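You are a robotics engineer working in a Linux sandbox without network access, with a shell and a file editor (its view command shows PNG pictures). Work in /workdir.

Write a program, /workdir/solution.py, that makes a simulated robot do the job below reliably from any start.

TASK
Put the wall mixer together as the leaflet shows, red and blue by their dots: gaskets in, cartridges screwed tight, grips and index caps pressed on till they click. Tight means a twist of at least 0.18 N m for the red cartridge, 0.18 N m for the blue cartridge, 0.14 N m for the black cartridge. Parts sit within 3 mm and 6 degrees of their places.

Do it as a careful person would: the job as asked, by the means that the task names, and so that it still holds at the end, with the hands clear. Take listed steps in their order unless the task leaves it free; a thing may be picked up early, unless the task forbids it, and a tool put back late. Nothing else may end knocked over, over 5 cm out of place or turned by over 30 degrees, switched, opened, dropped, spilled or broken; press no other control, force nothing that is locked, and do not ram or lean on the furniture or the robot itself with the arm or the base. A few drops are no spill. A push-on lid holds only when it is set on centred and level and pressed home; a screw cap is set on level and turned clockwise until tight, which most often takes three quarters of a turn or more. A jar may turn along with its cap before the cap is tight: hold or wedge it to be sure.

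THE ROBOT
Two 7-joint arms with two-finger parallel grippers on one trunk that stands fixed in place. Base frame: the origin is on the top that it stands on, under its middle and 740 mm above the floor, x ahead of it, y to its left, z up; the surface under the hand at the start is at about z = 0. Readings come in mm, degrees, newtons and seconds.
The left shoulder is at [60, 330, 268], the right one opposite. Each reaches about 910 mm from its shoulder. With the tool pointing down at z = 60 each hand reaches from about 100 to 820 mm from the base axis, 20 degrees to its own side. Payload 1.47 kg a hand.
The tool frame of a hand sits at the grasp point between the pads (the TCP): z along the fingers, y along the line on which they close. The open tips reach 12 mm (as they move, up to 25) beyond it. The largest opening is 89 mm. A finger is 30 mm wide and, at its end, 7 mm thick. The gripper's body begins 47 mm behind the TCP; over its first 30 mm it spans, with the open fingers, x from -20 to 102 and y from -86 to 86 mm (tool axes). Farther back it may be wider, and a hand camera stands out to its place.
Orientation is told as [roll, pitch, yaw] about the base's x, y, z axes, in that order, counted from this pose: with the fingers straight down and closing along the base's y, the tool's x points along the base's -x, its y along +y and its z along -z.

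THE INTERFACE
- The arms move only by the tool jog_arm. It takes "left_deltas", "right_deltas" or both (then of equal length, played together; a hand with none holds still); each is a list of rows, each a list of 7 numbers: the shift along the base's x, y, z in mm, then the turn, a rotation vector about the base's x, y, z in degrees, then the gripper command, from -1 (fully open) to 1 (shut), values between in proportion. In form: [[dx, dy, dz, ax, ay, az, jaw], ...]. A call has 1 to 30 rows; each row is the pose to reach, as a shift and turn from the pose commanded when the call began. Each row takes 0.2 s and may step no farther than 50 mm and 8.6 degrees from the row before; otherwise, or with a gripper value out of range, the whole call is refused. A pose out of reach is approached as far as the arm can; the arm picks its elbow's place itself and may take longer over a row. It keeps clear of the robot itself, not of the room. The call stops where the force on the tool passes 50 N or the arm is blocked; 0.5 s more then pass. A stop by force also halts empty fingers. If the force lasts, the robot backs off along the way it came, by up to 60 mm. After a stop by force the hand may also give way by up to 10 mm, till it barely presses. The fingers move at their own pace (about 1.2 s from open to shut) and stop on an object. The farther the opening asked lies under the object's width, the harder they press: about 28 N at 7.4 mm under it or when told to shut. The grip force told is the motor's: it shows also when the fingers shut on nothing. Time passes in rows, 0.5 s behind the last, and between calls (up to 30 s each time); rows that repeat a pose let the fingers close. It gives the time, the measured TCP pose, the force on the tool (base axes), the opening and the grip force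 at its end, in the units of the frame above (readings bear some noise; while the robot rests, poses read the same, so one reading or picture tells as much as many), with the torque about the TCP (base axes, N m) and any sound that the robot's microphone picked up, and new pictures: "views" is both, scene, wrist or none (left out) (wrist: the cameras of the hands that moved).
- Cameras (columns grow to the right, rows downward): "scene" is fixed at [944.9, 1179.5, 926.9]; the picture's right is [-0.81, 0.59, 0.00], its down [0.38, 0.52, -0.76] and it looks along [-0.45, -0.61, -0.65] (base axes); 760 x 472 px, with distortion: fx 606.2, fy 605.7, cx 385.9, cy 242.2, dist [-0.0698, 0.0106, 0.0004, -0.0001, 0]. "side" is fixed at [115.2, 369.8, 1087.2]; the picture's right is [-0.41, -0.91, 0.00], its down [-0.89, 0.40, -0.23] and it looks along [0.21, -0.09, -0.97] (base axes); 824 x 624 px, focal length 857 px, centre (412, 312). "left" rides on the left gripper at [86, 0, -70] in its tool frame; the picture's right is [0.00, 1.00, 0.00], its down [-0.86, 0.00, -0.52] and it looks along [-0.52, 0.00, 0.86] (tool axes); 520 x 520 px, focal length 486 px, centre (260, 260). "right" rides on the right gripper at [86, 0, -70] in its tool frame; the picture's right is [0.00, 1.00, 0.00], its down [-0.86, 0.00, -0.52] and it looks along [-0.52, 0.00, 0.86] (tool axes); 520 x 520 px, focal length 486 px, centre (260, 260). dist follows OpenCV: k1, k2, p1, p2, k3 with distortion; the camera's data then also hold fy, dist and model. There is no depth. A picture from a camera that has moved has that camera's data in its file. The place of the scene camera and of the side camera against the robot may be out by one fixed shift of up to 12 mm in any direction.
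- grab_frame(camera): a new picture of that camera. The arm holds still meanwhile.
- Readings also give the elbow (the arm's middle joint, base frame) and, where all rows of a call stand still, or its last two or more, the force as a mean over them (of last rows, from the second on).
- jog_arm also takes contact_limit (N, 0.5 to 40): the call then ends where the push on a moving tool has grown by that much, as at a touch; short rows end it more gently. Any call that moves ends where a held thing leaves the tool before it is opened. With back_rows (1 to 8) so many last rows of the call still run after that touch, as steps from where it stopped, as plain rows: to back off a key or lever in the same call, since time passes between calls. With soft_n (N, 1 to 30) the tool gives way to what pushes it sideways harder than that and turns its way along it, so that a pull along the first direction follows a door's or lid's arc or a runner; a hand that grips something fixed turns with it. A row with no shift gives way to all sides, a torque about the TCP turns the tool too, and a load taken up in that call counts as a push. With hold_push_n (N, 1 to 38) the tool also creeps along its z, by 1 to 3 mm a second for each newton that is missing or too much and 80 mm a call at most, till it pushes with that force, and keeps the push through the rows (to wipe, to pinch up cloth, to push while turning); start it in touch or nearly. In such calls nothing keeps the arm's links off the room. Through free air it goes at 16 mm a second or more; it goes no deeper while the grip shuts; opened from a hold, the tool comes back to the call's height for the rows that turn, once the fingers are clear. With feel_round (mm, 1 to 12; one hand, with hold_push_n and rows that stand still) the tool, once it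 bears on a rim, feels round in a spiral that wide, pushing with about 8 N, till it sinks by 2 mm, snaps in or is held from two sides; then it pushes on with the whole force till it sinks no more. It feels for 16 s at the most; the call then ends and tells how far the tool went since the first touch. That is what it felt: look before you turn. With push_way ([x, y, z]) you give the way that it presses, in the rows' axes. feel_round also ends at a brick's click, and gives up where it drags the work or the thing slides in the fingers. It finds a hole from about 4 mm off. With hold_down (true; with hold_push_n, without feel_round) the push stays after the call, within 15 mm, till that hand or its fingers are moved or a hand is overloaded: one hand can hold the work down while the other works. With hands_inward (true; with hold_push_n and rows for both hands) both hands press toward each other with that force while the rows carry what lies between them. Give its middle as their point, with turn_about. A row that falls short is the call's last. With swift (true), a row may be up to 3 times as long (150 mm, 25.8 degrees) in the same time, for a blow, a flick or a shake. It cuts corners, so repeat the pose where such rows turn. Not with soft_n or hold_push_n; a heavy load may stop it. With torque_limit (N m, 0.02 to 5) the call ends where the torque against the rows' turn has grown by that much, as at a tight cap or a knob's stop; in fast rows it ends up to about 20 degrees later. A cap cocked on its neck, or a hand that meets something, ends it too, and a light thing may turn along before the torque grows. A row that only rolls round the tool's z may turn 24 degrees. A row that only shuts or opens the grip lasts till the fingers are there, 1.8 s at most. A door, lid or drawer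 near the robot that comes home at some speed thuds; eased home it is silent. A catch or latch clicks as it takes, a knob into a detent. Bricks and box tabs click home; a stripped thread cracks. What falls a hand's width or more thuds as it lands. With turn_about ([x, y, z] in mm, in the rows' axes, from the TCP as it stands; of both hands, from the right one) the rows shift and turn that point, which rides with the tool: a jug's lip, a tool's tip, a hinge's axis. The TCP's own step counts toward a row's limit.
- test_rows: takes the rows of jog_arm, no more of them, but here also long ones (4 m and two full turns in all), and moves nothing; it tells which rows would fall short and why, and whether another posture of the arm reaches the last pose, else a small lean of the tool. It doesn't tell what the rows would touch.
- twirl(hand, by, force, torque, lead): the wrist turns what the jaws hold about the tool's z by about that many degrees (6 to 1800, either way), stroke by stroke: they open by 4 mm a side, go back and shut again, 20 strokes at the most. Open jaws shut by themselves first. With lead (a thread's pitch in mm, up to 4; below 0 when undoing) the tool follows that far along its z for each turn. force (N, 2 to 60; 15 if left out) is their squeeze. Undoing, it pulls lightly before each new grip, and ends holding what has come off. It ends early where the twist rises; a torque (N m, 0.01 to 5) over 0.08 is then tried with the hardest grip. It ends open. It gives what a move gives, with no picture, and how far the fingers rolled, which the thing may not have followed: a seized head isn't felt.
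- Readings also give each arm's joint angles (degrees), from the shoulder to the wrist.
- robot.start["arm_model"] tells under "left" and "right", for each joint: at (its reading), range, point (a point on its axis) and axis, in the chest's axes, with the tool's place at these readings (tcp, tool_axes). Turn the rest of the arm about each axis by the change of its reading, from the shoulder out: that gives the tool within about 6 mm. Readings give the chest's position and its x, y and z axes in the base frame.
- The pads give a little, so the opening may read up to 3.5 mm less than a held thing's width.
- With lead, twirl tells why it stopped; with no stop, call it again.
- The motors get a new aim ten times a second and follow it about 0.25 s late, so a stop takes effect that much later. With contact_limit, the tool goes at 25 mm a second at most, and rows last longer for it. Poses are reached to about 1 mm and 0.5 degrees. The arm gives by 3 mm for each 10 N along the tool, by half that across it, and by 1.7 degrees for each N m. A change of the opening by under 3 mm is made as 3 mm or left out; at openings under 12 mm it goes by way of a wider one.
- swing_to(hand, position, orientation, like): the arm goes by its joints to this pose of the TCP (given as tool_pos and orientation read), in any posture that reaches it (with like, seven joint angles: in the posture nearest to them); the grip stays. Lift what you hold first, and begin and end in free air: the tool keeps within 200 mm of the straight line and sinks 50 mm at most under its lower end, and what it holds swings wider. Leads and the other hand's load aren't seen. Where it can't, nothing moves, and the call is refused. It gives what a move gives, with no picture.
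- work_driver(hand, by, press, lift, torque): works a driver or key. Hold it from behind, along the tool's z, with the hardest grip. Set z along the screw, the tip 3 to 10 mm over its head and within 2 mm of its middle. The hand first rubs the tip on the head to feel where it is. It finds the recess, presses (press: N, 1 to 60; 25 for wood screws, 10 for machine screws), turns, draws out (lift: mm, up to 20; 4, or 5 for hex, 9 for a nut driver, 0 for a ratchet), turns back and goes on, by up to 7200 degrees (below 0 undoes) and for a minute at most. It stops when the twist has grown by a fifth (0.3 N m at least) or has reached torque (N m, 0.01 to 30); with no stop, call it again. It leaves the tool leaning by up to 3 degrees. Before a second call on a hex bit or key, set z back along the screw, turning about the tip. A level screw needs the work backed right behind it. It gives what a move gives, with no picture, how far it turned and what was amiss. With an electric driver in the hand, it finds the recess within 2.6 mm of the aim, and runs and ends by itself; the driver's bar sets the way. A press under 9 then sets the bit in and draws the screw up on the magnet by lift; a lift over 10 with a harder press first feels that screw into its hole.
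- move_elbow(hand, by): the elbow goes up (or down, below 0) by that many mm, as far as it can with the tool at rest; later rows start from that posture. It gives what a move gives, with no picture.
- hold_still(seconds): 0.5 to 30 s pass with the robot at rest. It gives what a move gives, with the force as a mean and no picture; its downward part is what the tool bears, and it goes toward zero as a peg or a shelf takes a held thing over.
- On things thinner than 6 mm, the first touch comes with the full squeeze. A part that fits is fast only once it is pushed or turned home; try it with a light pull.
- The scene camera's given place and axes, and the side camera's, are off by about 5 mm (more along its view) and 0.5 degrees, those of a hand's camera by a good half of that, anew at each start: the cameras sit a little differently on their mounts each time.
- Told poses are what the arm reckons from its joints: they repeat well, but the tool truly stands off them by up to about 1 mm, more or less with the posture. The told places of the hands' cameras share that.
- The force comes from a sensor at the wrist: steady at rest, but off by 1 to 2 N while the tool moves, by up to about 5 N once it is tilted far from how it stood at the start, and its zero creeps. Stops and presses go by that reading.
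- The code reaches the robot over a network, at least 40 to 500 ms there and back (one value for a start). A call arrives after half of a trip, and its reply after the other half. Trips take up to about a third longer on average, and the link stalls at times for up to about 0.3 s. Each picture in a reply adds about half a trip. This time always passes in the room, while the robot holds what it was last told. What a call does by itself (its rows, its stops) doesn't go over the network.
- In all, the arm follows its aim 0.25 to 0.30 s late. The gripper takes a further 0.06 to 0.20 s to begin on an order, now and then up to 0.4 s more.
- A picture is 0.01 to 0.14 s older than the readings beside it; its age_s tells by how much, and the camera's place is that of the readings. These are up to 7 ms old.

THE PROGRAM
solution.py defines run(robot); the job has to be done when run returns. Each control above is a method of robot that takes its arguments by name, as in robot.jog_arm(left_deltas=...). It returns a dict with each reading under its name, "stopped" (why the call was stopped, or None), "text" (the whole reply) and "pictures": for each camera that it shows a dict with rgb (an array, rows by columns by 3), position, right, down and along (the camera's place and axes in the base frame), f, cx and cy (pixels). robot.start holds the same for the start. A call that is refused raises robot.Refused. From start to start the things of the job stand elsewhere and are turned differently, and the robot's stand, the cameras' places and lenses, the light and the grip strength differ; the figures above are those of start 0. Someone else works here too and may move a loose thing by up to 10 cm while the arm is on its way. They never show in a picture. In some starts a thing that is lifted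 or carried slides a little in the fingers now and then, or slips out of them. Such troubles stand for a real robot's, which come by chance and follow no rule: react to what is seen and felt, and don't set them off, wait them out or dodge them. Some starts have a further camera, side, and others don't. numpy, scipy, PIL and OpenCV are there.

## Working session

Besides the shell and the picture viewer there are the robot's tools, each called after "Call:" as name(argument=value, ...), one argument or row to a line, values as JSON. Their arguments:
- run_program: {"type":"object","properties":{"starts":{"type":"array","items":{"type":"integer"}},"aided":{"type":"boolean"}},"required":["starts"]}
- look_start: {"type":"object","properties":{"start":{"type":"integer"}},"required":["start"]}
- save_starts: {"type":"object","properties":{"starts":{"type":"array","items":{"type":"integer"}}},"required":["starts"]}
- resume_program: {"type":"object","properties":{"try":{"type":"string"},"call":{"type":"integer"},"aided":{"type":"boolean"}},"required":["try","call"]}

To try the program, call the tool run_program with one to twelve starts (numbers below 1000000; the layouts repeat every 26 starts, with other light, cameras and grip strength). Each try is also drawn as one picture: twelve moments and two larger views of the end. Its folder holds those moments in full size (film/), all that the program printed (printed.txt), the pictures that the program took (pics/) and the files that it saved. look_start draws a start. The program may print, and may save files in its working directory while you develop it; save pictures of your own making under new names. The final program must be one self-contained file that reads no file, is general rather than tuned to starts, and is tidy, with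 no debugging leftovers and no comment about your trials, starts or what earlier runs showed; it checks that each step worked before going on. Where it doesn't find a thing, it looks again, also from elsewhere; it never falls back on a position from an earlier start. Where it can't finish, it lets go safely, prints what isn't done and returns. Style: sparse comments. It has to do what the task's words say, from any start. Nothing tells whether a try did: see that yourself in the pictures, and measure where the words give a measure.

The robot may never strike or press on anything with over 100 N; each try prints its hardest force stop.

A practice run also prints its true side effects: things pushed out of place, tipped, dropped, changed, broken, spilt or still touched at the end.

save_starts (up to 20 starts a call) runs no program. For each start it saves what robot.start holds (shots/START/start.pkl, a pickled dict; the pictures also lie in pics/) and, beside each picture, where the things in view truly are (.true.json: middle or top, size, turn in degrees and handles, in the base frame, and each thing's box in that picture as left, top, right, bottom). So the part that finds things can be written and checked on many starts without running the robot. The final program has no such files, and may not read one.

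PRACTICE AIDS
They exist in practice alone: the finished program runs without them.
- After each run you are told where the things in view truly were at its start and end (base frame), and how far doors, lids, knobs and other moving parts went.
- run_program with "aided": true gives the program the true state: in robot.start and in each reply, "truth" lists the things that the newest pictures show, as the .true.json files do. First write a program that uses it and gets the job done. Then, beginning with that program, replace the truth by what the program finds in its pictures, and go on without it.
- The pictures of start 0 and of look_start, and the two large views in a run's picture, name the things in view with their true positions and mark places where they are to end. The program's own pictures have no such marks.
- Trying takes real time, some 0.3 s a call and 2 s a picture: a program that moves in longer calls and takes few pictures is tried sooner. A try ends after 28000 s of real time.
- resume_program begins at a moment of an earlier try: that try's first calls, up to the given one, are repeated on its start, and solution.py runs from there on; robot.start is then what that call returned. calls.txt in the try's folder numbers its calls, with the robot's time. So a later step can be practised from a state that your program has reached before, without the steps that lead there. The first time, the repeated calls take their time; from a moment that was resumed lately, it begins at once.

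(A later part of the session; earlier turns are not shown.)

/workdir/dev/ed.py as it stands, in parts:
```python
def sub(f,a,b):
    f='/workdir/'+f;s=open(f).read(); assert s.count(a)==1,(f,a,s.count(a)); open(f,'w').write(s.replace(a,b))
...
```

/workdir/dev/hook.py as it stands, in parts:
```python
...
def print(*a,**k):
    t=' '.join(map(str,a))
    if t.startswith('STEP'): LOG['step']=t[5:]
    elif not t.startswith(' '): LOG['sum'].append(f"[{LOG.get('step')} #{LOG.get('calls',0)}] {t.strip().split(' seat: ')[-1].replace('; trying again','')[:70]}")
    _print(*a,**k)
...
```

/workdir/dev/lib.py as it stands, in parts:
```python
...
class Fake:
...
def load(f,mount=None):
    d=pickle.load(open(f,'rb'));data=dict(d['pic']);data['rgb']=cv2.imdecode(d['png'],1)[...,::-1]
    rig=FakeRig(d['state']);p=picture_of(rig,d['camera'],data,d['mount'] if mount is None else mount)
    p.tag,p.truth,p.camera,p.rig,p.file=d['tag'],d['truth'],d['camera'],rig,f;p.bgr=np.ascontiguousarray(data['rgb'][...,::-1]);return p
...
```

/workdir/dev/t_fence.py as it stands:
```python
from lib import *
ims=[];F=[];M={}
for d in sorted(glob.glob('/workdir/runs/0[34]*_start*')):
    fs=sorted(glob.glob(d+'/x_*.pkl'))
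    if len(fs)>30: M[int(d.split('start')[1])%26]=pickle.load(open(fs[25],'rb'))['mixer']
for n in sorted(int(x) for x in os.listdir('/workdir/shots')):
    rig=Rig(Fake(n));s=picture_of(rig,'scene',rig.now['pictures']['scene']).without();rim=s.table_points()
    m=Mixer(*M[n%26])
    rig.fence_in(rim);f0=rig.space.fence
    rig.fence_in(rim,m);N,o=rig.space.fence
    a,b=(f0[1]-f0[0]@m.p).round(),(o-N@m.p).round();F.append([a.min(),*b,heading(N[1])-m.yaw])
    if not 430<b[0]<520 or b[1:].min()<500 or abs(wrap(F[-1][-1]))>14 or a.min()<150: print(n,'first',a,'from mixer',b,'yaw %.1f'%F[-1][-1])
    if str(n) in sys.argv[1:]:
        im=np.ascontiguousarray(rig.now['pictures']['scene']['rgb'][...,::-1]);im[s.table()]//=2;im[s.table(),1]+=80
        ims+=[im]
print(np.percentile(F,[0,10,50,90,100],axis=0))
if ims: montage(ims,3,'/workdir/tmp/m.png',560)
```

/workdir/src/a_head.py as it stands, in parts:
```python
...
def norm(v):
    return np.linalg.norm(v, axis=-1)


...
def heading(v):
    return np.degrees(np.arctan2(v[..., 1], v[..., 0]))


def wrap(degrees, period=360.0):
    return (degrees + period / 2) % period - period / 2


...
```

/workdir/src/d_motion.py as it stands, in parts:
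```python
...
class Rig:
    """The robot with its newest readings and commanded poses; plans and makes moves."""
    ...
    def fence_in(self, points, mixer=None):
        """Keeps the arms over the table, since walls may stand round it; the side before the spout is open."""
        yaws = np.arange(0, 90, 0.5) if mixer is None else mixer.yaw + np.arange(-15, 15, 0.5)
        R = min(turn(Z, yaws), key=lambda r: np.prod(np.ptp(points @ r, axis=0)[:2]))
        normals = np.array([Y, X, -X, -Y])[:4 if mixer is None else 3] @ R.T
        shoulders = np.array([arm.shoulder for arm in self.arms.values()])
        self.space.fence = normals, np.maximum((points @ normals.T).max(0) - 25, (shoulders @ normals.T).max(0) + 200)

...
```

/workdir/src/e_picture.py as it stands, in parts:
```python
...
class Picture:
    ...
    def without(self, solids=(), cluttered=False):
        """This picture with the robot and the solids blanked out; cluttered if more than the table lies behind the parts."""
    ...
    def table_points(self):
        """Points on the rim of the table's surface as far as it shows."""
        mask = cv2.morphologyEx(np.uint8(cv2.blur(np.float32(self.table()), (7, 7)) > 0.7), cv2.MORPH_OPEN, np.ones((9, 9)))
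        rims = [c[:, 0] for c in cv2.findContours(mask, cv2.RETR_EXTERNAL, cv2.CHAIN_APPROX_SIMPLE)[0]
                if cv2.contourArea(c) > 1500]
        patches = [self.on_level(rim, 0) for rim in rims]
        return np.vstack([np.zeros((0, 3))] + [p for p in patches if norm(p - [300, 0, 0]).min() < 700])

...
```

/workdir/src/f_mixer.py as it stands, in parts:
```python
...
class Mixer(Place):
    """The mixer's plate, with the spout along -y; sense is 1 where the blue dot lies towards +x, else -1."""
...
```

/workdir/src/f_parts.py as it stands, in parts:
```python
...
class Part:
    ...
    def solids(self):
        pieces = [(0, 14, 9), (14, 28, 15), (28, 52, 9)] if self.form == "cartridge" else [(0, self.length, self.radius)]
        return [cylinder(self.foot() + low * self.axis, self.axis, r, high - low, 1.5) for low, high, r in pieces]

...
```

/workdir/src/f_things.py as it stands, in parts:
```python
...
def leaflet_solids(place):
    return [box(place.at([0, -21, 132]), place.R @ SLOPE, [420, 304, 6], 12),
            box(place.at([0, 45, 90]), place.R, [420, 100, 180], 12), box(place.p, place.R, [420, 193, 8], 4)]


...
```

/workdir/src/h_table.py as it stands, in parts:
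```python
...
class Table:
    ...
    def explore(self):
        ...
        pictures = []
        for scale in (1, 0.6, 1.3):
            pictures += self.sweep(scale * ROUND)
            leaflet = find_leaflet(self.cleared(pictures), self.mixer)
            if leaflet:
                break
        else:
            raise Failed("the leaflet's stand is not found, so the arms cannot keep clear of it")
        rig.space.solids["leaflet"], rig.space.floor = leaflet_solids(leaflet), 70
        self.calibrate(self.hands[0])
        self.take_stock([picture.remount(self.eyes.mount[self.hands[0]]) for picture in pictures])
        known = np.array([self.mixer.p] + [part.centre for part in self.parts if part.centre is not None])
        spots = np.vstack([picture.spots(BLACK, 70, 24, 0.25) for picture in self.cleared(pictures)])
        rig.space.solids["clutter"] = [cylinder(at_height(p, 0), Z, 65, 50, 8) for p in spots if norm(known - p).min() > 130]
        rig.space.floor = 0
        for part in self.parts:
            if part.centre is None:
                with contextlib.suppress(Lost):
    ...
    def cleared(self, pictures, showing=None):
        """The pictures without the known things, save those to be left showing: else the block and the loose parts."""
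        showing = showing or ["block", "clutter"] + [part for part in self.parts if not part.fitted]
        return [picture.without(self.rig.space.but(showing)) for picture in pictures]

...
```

View /workdir/tmp/m.png

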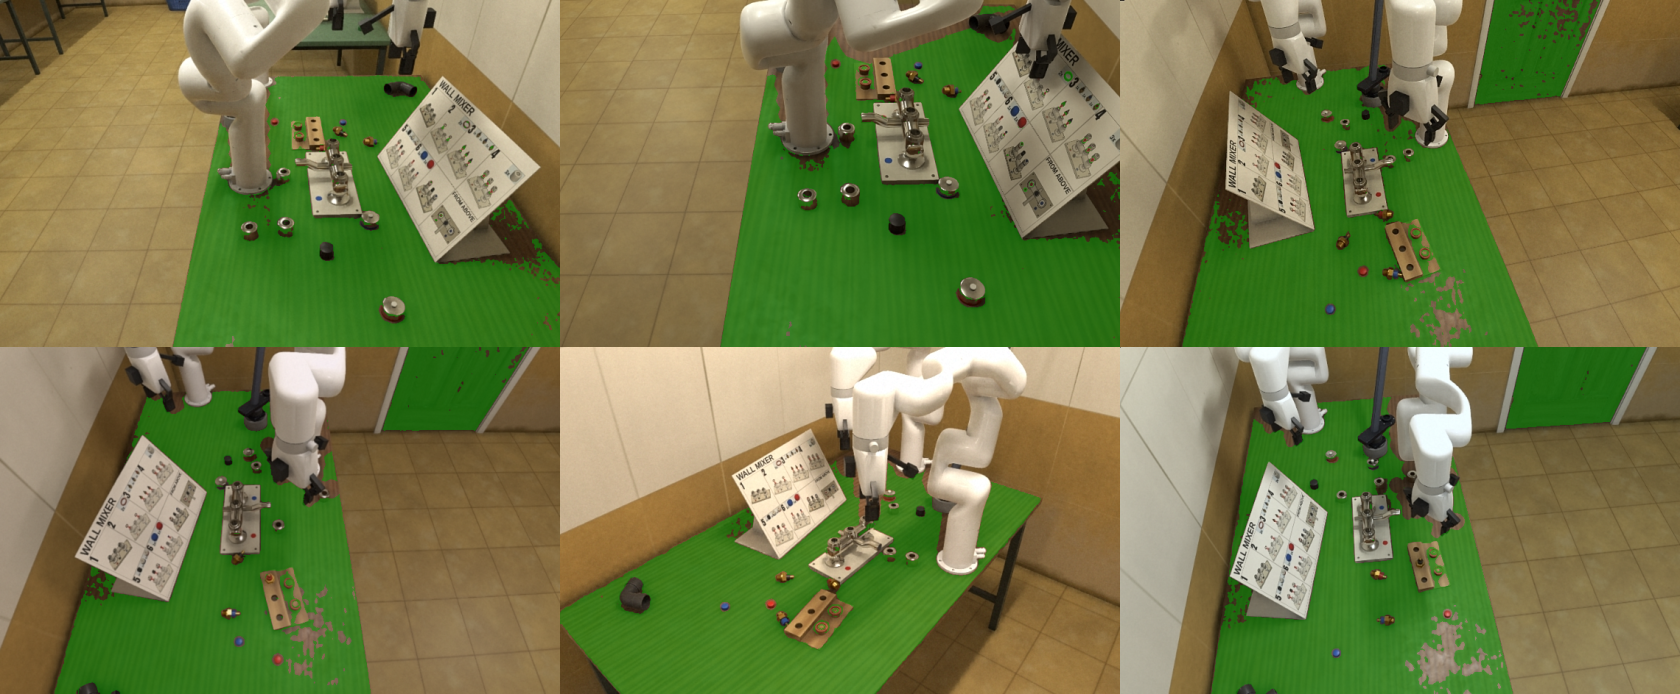

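```bash
cd /workdir && PYTHONPATH=dev python3 - <<'E'
from ed import *
sub('src/e_picture.py',"norm(p - [300, 0, 0]).min() < 700","norm(p - [400, 0, 0]).min() < 600")
sub('src/h_table.py','''        rig.space.solids["leaflet"], rig.space.floor = leaflet_solids(leaflet), 70
''','''        rig.fence_in(np.vstack([rim] + [picture.table_points() for picture in self.cleared(pictures)]), self.mixer)
        rig.space.solids["leaflet"], rig.space.floor = leaflet_solids(leaflet), 70
''')
E
./py dev/t_fence.py
cat > dev/t_fence2.py <<'E'
from lib import *
for d in sorted(glob.glob('/workdir/runs/04[345]*_start*')):
    fs=sorted(glob.glob(d+'/x_*.pkl'))
    P=[load(f,np.zeros(6)) for f in fs[:10]];m=Mixer(*pickle.load(open(fs[5],'rb'))['mixer'])
    rig=Rig(Fake(0));rim=P[0].without().table_points()
    out=[]
    for pts in (rim,np.vstack([rim]+[p.without(m.solids()).table_points() for p in P[2:]])):
        rig.fence_in(pts,m);N,o=rig.space.fence;out+=[(o-N@m.p).round(),round(wrap(heading(N[1])-m.yaw),1)]
    print(d[-11:],*out)
E
./py dev/t_fence2.py
```

```text
53 first [438. 878. 494. 451.] from mixer [451. 494. 878.] yaw -0.5
2601 first [880. 387. 432. 487.] from mixer [387. 487. 880.] yaw 0.0
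[[387.  387.  487.  527.   -1. ]
 [431.  452.5 669.  600.   -0.5]
 [434.  465.5 837.5 724.    0. ]
 [473.5 484.  891.  880.    0.5]
 [484.  499.  895.  882.    1.5]]
043_start27 [464. 521. 875.] -0.5 [477. 621. 877.] 0.0
043_start28 [453. 885. 574.] 0.5 [449. 887. 640.] 0.0
043_start29 [475. 725. 881.] 0.0 [475. 725. 881.] 0.0
043_start30 [467. 791. 739.] 1.0 [466. 796. 747.] 2.5
043_start31 [471. 838. 722.] -1.0 [471. 838. 722.] -1.0
043_start32 [466. 694. 879.] 0.5 [469. 697. 877.] 0.0
043_start33 [497. 890. 689.] 1.0 [492. 888. 692.] 0.5
043_start34 [487. 898. 721.] 1.0 [490. 894. 727.] 0.0
044_start29 [474. 725. 881.] 0.0 [474. 725. 881.] 0.0
044_start35 [473. 723. 877.] 0.0 [473. 723. 877.] 0.0
044_start36 [477. 791. 708.] -0.5 [477. 791. 708.] -0.5
044_start37 [449. 840. 700.] -1.0 [454. 842. 697.] -0.5
044_start38 [471. 830. 622.] -1.5 [483. 836. 645.] -0.0
044_start39 [479. 731. 878.] -0.5 [483. 728. 880.] 0.0
044_start40 [460. 888. 732.] -1.0 [472. 892. 729.] 0.0
044_start41 [472. 843. 634.] 0.0 [472. 843. 643.] 0.0
045_start26 [467. 840. 644.] 0.0 [474. 840. 644.] 0.0
045_start36 [475. 790. 709.] -0.5 [475. 790. 709.] -0.5
045_start53 [453. 501. 871.] -0.5 [469. 737. 873.] 0.0
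045_start54 [458. 888. 623.] 0.0 [458. 888. 644.] 0.0
045_start55 [475. 716. 880.] 0.0 [475. 716. 880.] 0.0
045_start56 [470. 785. 545.] -0.5 [470. 785. 693.] -0.5
045_start57 [472. 839. 686.] -0.0 [472. 839. 686.] -0.0
045_start58 [471. 727. 884.] 0.5 [473. 727. 884.] 0.5
```

```bash
cd /workdir && cat src/i_handle.py
```

```text
# Taking and setting down

# Where a part is pinched: how far from its foot when it lies, how much farther when it stands,
# and how far the fingertips may then reach on without meeting anything on the seat.
PINCH = {"gasket": (2, 0, 4), "cartridge": (21, 2, 5.5), "sleeve": (16, 4, 11), "grip": (12, 3, 9),
         "diverter grip": (14, 4, 11), "cap": (4.75, 1.75, 4.5)}
# Heights and widths of a cartridge's neck, thread and stem, for when its hexagon is hemmed in.
SLIM_PLACES = [(34, 17.8), (7, 17.6), (47, 7.8)]
# What a part is taken for: the tool's leans and rolls against its axis, how far from upright it is
# then left, and the cost of the work that remains.
Purpose = collections.namedtuple("Purpose", "leans rolls tumble cost")
FIT = Purpose([0], [0], 0, 0)
STAND = Purpose(np.arange(-45, 76, 7.5), [0], 0, 60)
LAY = Purpose(np.r_[-135:-60:7.5, 82.5:151:7.5], [0], 90, 160)
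FREE = Purpose([0], [-90, 90], 0, 180)
MOVE = Purpose(np.arange(157.5, 225, 7.5), [0], 180, 280)
NUDGE = 28
Grasps = collections.namedtuple("Grasps", "P R cost tilt width opening")


def lowest(R, width):
    """Height of the lowest corner of the fingertips over the TCP."""
    return (R[..., 2, :] @ grid([-15, 15], [-width / 2 - 12, width / 2 + 12], [tip(width)]).T).min(-1)


def awkward(tilt):
    return 25 * (tilt / np.where(tilt > 0, 55, 42)) ** 2


def first_lift(part):
    return 16 if part.form == "cartridge" else 8


def gripper_for(part, opening):
    return padded(hand_balls(opening), -1.6 * (part.form == "gasket"))


def pinch_places(part, purpose):
    """Heights over the foot and widths at which the part can be pinched for this purpose, the best first."""
    if purpose is FREE:
        return [(part.length / 2, part.length)]
    height, rise, _ = PINCH[part.form]
    return [(height + rise * part.axis[2], 2 * part.radius)] + SLIM_PLACES * (part.form == "cartridge" and purpose is not FIT)


def cheapest_first(sources):
    """Merges iterators over (cost, item), each given with its least cost and not asked before its turn."""
    queue = [(least, None, source) for least, source in sources if least < np.inf]
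    while queue:
        queue.sort(key=lambda entry: entry[0])
        _, item, source = queue.pop(0)
        if item:
            yield item
        queue += [(*entry, source) for entry in itertools.islice(source, 1)]


def grasps(table, part, purpose, height, width):
    """The best pinch for each attitude of the tool that serves the purpose, with the tilt to set the part down at."""
    def room_for(P, R, spare):
        shape = gripper_for(part, width + spare)
        centres = shape[:, :3] @ R.transpose(0, 2, 1) + P[:, None]
        own = (np.min([distance_to(solid, centres) for solid in part.solids()], 0) - shape[:, 3])[:, shape[:, 3] < 6].min(1)
        return np.where(own > 0.5, (table.rig.space.distance(centres, [part]) - shape[:, 3]).min(1), -1)

    spin, lean, roll = grid(np.arange(0, 360, 15), purpose.leans, purpose.rolls).T
    R = turn(Z, heading(part.axis)) @ turn(Y, np.degrees(np.arccos(part.axis[2]))) @ pointing(spin, lean) @ turn(X, roll)
    usable = (R[:, 2, 2] < -0.4) & (np.abs(R[:, 2, 1]) < 0.6) & (R[:, 2, 0] > -0.76)
    R, tilt = R[usable], (lean - purpose.tumble * np.sign(lean))[usable]
    pitch, bank = np.degrees(np.arcsin(R[:, 2, :2].T))
    if part.form == "cap" and purpose is LAY:
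        tilt = np.clip(lean[usable], -45, 60)

    offset, deepest = height - part.length / 2, PINCH[part.form][2] if purpose is FIT else 11
    least, depths = (0.5, [1.4, 4]) if part.form == "gasket" else (1.5, [3, 4.5, 7, 11])
    shift, depth = grid([-11, -6, 0, 6, 11], np.minimum(depths, deepest)).T
    pinch = np.c_[shift, 0 * shift, tip(width) - depth]
    P = part.centre + offset * part.axis - pinch @ R.transpose(0, 2, 1)

    final = pointing(0, tilt)
    axis = (final @ (part.axis @ R)[..., None])[..., 0]
    fall = least + final[:, 2] @ pinch.T - (part.depth_below(axis) + offset * axis[:, 2] + lowest(final, width))[:, None]
    i, j = np.nonzero((P[..., 2] + lowest(R, width)[:, None] >= table.level(part.centre) + least)
                      & (fall < (16 if part.length < 12 else 1)))
    room = np.full(P.shape[:2], -1.0)
    room[i, j] = room_for(P[i, j], R[i], 6)
    cost = (1.5 * np.abs(shift) - np.interp(depth, [0, 7, 11], [0, 21, 23]) + 2 * np.maximum(fall, 0)
            + np.interp(room, [0, 2, 8], [35, 15, 0], left=np.inf))
    best = np.arange(len(R)), cost.argmin(1)
    spare = 6 + sum(2 * (room_for(P[best], R, more) > np.minimum(room[best], more / 2 - 1.5) - 0.3) for more in (8, 10, 12, 14))

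    way_out = part.centre + first_lift(part) * Z - R[:, None, :, 2] * [[15], [30], [45]]
    cost = (cost[best] + purpose.cost + awkward(pitch) + 0.8 * awkward(tilt) + np.abs(bank) + 3 * np.maximum(10 - spare, 0)
            + 3 * np.maximum(part.radius - table.rig.space.distance(way_out, [part]).min(1), 0)
            + sum(40 * np.exp(-(norm(rotvec(R @ other.T)) / 40) ** 2) for other in part.missed if len(R)))
    return Grasps(P[best], R, cost, tilt, np.full(len(R), width), width + spare)


class Handler:
    """Picks parts up, holds them and sets them down."""

    def __init__(self, table):
        self.table, self.rig, self.eyes = table, table.rig, table.eyes
        self.hand, self.fitters = table.hands[0], table.hands
        self.part = self.purpose = self.centre = self.axis = self.tilt = None

    def put_downs(self, hand, part, centre, axis, tilt, width):
        """Stances 50 mm over free spots for a part held at this centre and axis in the tool frame."""
        rig, spots, final = self.rig, self.table.free_spots(part, hand, self.fitters[0]), pointing(0, tilt)
        rank, yaw = grid(np.arange(len(spots)), np.arange(0, 360, 30)).T
        R = pointing(yaw, tilt)
        P = spots[rank.astype(int)] + part.depth_below(final @ axis) * Z - R @ centre
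        P[:, 2] = np.maximum(P[:, 2], 1 - lowest(final, width))
        inward = unit((rig.arms[self.fitters[0]].shoulder - P) * [1, 1, 0])
        cost = 4 * rank + 0.1 * np.abs(wrap(yaw + 90 - heading(rig.aim[hand][1][:, 1]))) - 50 * (R @ axis * inward).sum(1)
        return rig.postures(hand, P + 50 * Z, R, cost, hand_balls(width + 14), [part], [P, P - 60 * R[:, :, 2]], 24)

    def stances_for(self, hand, part, purpose, options):
        P, back, lift, settable = options.P, options.R[:, :, 2], first_lift(part), {}
        for stance in self.rig.postures(hand, P - 70 * back, options.R, options.cost, gripper_for(part, options.width[0] + 6),
                                        [part], [P - 20 * back, P, P + lift * Z - (60 - lift) * back], 30):
            grasp = Grasps(*(values[stance.index] for values in options))
            if grasp.tilt not in settable:
                settable[grasp.tilt] = purpose is FIT or any(self.put_downs(
                    hand, part, (part.centre - grasp.P) @ grasp.R, part.axis @ grasp.R, grasp.tilt, grasp.width))
            if settable[grasp.tilt]:
                yield stance.cost, (purpose, stance, grasp)

    def plans(self, part):
        """Ways to take the part, the best first: the purpose, the stance to look from and the grasp."""
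        sources = []
        for purpose in (STAND, LAY, FREE, MOVE) + (FIT,) * part.upright():
            for rank, place in enumerate(pinch_places(part, purpose)):
                options = grasps(self.table, part, purpose, *place)
                for hand in self.fitters if purpose is FIT else HANDS:
                    cost = options.cost + 70 * (hand != self.fitters[0]) + 40 * (rank > 0)
                    cost = cost + 80 * (part.form == "gasket" and purpose is not FIT)
                    sources.append((cost.min(initial=np.inf), self.stances_for(hand, part, purpose, options._replace(cost=cost))))
        return cheapest_first(sources)

    def approach(self, part):
        """Brings a hand near the part and looks again; gives the purpose and the grasp if the part is still there."""
        for purpose, stance, grasp in itertools.islice(self.plans(part), 20):
            self.table.calibrate(stance.hand)
            self.hand = stance.hand
            if self.rig.go_first([stance]):
                break
        else:
            if part.trust == EXAMINED and not self.nudge(part):
                raise Lost(f"no hand can get at the {part.name}")
            part.trust = GUESSED
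            return None, None
        self.rig.jaws(self.hand, grasp.opening)
        centre, axis = part.centre, part.axis
        if not self.table.confirm(part, self.eyes.snap(self.hand)) or norm(part.centre - centre) > 5:
            if part.trust != EXAMINED:
                part.trust = GUESSED
                return None, None
        R = Rotation.from_rotvec(np.cross(axis, part.axis)).as_matrix()
        return purpose, grasp._replace(P=part.centre + R @ (grasp.P - centre), R=R @ grasp.R)

    def nudges(self, part, way):
        """Stances from which the shut fingers can come down behind the part and push it this way."""
        side, skew, lean = grid([1, -1], np.arange(-30, 31, 15), np.arange(0, min(2 * part.length, 61), 15)).T
        R = pointing(heading(-side[:, None] * way) + skew, side * lean)
        P = part.centre - unit(way) * (np.hypot(part.heights, part.radii).max() + 16) - R[:, :, 2] * tip(0)
        P[:, 2] = self.table.level(part.centre) + 2 - lowest(R, 0)
        back = P - 60 * R[:, :, 2]
        for hand in self.table.hands:
            yield from self.rig.postures(hand, back, R, awkward(side * lean) + np.abs(skew), hand_balls(0), [part], [P, P + way])

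    def nudge(self, part):
        """Pushes a hemmed-in part to where it is easier to take; tells whether there was a way to."""
        rig, table, centre, options = self.rig, self.table, part.centre, []
        for way in ring(18):
            stance = next(self.nudges(part, way * (NUDGE + 12)), None)
            if stance and rig.space.distance(centre + way * [[NUDGE / 2], [NUDGE]], [part, "guards"]).min() > part.depth_below(part.axis) - 4:
                table.put(part, centre + way * NUDGE, part.axis)
                options += [(stance.cost + after.cost, stance, way) for _, after, _ in itertools.islice(self.plans(part), 1)]
                table.put(part, centre, part.axis, EXAMINED)
        for _, stance, way in sorted(options, key=lambda option: option[0]):
            hand = self.hand = stance.hand
            rig.jaws(hand, 0)
            if rig.go_first([stance]):
                table.put(part, centre + way * NUDGE, part.axis, GUESSED)
                part.missed.clear()
                p = stance.p + 60 * stance.R[:, 2]
                if not rig.jog(hand, p, step=4, contact_limit=5):
                    rig.jog(hand, p + way * (NUDGE + 12), step=3, contact_limit=6)
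                    rig.jog(hand, p, step=10)
                rig.jog(hand, stance.p, step=10)
                return True
        return False

    def take(self, part, purpose, grasp):
        rig, hand, ahead = self.rig, self.hand, grasp.R[:, 2]
        part.trust = GUESSED
        part.missed.append(grasp.R)
        flush = grasp.P[2] + lowest(grasp.R, grasp.width) < self.table.level(part.centre) + 1
        touched = (rig.jog(hand, grasp.P - 45 * ahead, grasp.R, step=5, contact_limit=6)
                   or rig.jog(hand, grasp.P - 4 * flush * ahead, step=4, contact_limit=5)
                   or flush and rig.jog(hand, grasp.P + 5 * ahead, step=0.7, contact_limit=3))
        if norm(rig.pose(hand)[0] - grasp.P - 1.5 * flush * ahead) > 3:
            raise Failed(f"the fingers did not get down to the {part.name}")
        if touched:
            rig.jog(hand, rig.aim[hand][0] - (tip(grasp.width) - tip(grasp.opening) + 0.5) * ahead)
        if part.form == "gasket" and grasp.width > part.length:
            self.pinch_lightly(grasp.width)
        else:
            rig.jaws(hand, grasp.width - 14)
            if not -7 - (part.form == "cartridge") < rig.width(hand) - grasp.width < 3:
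                rig.jaws(hand, grasp.opening)
                raise Failed(f"the fingers missed the {part.name}")
        p, R = rig.pose(hand)
        self.part, self.purpose, self.tilt = part, purpose, grasp.tilt
        self.centre, self.axis = (part.centre - p) @ R * [1, 0, 1], part.axis @ R
        rig.load[hand] = beads(*(self.centre + np.outer([-1, 1], self.axis) * max(part.length / 2 - part.radius, 4)), part.radius, 3)
        del rig.space.solids[part]
        p = grasp.P + first_lift(part) * Z
        if rig.jog(hand, p, step=4, contact_limit=15) or rig.jog(hand, p - (60 - first_lift(part)) * ahead, step=5, contact_limit=15):
            self.let_go()
            part.trust = GUESSED
            raise Failed(f"the {part.name} is caught on something")
        self.check_hold()
        part.missed.pop()

    def pinch_lightly(self, width):
        """Feels for the opening that just holds a gasket; it does not stay in a firm grip."""
        rig, hand, asked, easing = self.rig, self.hand, width + 0.1, False
        for _ in range(12):
            rig.jaws(hand, asked)
            if rig.squeeze(hand) > 1.15:
                easing = True
            elif easing or rig.squeeze(hand) > 0.35:
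                return
            asked += 0.2 if easing else -0.2
            rig.jaws(hand, width + 5)
        raise Failed("the fingers missed the gasket")

    def check_hold(self, look=False):
        """Makes sure that the part is still held; a picture tells where it sits in the fingers."""
        rig, part = self.rig, self.part
        firm = rig.squeeze(self.hand) > 5 and rig.width(self.hand) > 2
        if look or part.form == "gasket":
            picture, (p, R) = self.eyes.snap(self.hand).without(), rig.pose(self.hand)
            fits = [part.fit([picture], lambda x: (p + R @ (self.centre + x) - slide * Z, R @ self.axis), np.array([3, 0.5, 2]))
                    for slide in range(0, 13 if look else 1, 3)]
            fitted = max(fits, key=lambda sighting: sighting.score)
            if fitted.score > 0.5:
                self.centre = (fitted.centre - p) @ R * [1, 0, 1]
                return
        if not firm:
            raise Slipped()

    def let_go(self):
        rig, hand = self.rig, self.hand
        p, R = rig.pose(hand)
        self.table.put(self.part, p + R @ self.centre, R @ self.axis)
        rig.load[hand], self.part = np.zeros((0, 4)), None
        rig.jaws(hand, rig.width(hand) + 14)

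    def back_off(self, by=60):
        p, R = self.rig.aim[self.hand]
        return self.rig.jog(self.hand, p - by * R[:, 2], step=5, contact_limit=15)

    def easier_after(self, stance):
        """Tells whether the held part, set down under this stance, can be taken a stage farther."""
        rig, part = self.rig, self.part
        load, rig.load[self.hand] = rig.load[self.hand], np.zeros((0, 4))
        self.table.put(part, *part.resting(stance.p + stance.R @ self.centre, stance.R @ self.axis))
        plan = next(self.plans(part), None)
        rig.load[self.hand] = load
        del rig.space.solids[part]
        return plan and (plan[0] is FIT or plan[0].cost < self.purpose.cost)

    def set_down(self):
        def helps(stance):
            if stance.index not in verdicts and len(verdicts) < 12:
                verdicts[stance.index] = self.easier_after(stance)
            return verdicts.get(stance.index)

        rig, table, hand, part, verdicts = self.rig, self.table, self.hand, self.part, {}
        stances = list(itertools.islice(self.put_downs(hand, part, self.centre, self.axis, self.tilt, rig.width(hand)), 60))
        stance = rig.carry_to(filter(helps, stances)) or rig.carry_to(stances)
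        if not stance:
            raise Lost(f"there is no free spot in reach for the {part.name}")
        if not rig.jog(hand, stance.p - 42 * Z, step=4, contact_limit=5):
            rig.jog(hand, stance.p - 58 * Z, step=1, contact_limit=3)
        elif rig.pose(hand)[0][2] > stance.p[2] - 26:
            table.bare &= norm(table.mixer.at(SPOTS) - at_height(stance.p + stance.R @ self.centre, 0)) > 70
            raise Failed("something stands on the spot that seemed free")
        self.let_go()
        table.put(part, *part.resting(part.centre, part.axis))
        part.missed.clear()
        self.back_off()
```

```bash
cd /workdir && ./build dev/hook.py && cat dev/hook.py | head -80
```

```text
1926 solution.py


import pickle,time,sys,traceback
LOG={'n':0,'last':[],'sum':[]}
_picture_of=picture_of
def picture_of(rig,camera,data,mount=np.zeros(6)):
    d={k:v for k,v in data.items() if k!='rgb'}
    f=sys._getframe(1);names=[];held=None
    while f:
        names.append(f.f_code.co_name);me=f.f_locals.get('self')
        if isinstance(me,Handler) and me.part: held=(me.part.form,me.part.colour,me.centre,me.axis)
        if isinstance(me,Table): LOG['table']=me
        f=f.f_back
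    tag=[n for n in names if n not in('snap','look','<listcomp>')][0];m=LOG['table'].mixer
    pickle.dump({'pic':d,'png':cv2.imencode('.png',data['rgb'][...,::-1])[1],'camera':camera,'mount':mount,'tag':tag,'truth':LOG['last'],'held':held,'mixer':m and (*m.p[:2],m.yaw),'step':LOG.get('step'),'state':{k:v for k,v in rig.now.items() if k not in('pictures','truth','text')}},open(f"x_{LOG['n']:03d}.pkl",'wb'))
    info=''
    if held and LOG['last']:
        p,R=rig.pose(camera);c=p+R@held[2];t=min(LOG['last'],key=lambda t:norm(c-t['centre']))
        info=f"true {t['name']} off {((t['centre']-c)@R).round(1)} tilt {t['tilt']}"
    if tag=='centre_gasket' and LOG['last']:
        col=LOG['step'].split()[-2];c=m.seat(col,0)
        info=' '.join(f"{t['name']} {(t['centre']-c).round(1)} t{t['tilt']};" for t in LOG['last'] if norm((t['centre']-c)[:2])<30)
    print('   pic',LOG['n'],tag,info);LOG['n']+=1
    return _picture_of(rig,camera,data,mount)
_put=Table.put
def put(self,part,centre,axis=Z,trust=SEEN):
    old=part.centre;_put(self,part,centre,axis,trust);info=''
    if LOG['last'] and sys._getframe(1).f_code.co_name in('confirm','examine'):
        t=min(LOG['last'],key=lambda t:norm(centre-t['centre']));info=f"true {t['name']} off {(t['centre']-centre).round(1)} tilt {t['tilt']}"
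    print('   put',sys._getframe(1).f_code.co_name,part.name,centre.round(1),axis.round(2),'new' if old is None else 'moved %.1f'%norm(centre-old),info)
Table.put=put
_approach=Handler.approach
def approach(self,part):
    t=time.process_time();purpose,g=_approach(self,part)
    if g: print('   PLAN',self.hand,{id(FIT):'fit',id(STAND):'stand',id(LAY):'lay',id(FREE):'free',id(MOVE):'move'}[id(purpose)],'pitch,bank',np.degrees(np.arcsin(g.R[2,:2])).round(),'tilt',g.tilt,'held',((part.centre-g.P)@g.R).round(1),'spare %.0f cost %.0f red %.0f cpu %.1f'%(g.opening-g.width,g.cost,part.redness,time.process_time()-t))
    else: print('unconfirmed',part.name)
    return purpose,g
Handler.approach=approach
class Spy:
    def __init__(s,r): s.r=r;s.start=r.start;s.Refused=r.Refused;LOG['last']=r.start.get('truth',[])
    def __getattr__(s,name):
        f=getattr(s.r,name)
        def g(**k):
            LOG['calls']=LOG.get('calls',0)+1
            try: r=f(**k)
            except s.Refused as e: LOG['calls']-=1;print('   !! REFUSED',name,str(e)[:200],{a:np.round(b).tolist() for a,b in k.items() if a in('position','like')});raise
            if name=='grab_frame': LOG['last']=r.get('truth',[]);return r
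            h=k.get('hand') or ('left' if 'left_deltas' in k else 'right')
            extra=[l[:200].replace('stopped: the force on the tool changed by as much as was asked','TOUCH').split('; the commanded')[0] for l in r['text'].split('\n') if not l.startswith(('left_','right_','chest','time_s','stops so far','head pan')) and 'joints allow' not in l]
            o={a:b for a,b in k.items() if a not in('hand','position','orientation','like') and 'deltas' not in a}
            dq=f" dq {np.abs(np.array(k['like'])-r[h+'_joint angles']).max():.0f}" if 'like' in k else ''
            LOG['t']=r['time_s']
            print(f"   #{LOG['calls']} {r['time_s']:.0f} {name[:5]} {h[0]}",r[h+'_tool_pos'],np.round(r[h+'_orientation']).astype(int).tolist(),*(('q',np.round(r[h+'_joint angles']).astype(int).tolist(),dq) if name!='jog_arm' else ()),'F',r[h+'_ft_force'],'w',r[h+'_grip_width'],r[h+'_gripper_force'],o or '',extra or '')
            return r
        return g
_print=print
def print(*a,**k):
    t=' '.join(map(str,a))
    if t.startswith('STEP'): LOG['step']=t[5:]
    elif not t.startswith(' '): LOG['sum'].append(f"[{LOG.get('step')} #{LOG.get('calls',0)}] {t.strip().split(' seat: ')[-1].replace('; trying again','')[:70]}")
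    _print(*a,**k)
_run=run
def run(robot):
    try: _run(Spy(robot))
    except Exception: _print(traceback.format_exc());LOG['sum'].append('EXC '+traceback.format_exc()[-200:])
    _print(' '*2500);_print('SUMMARY t=%.0f cpu=%.0f'%(LOG.get('t',0),time.process_time()),' | '.join(LOG['sum'])[:1100])
```

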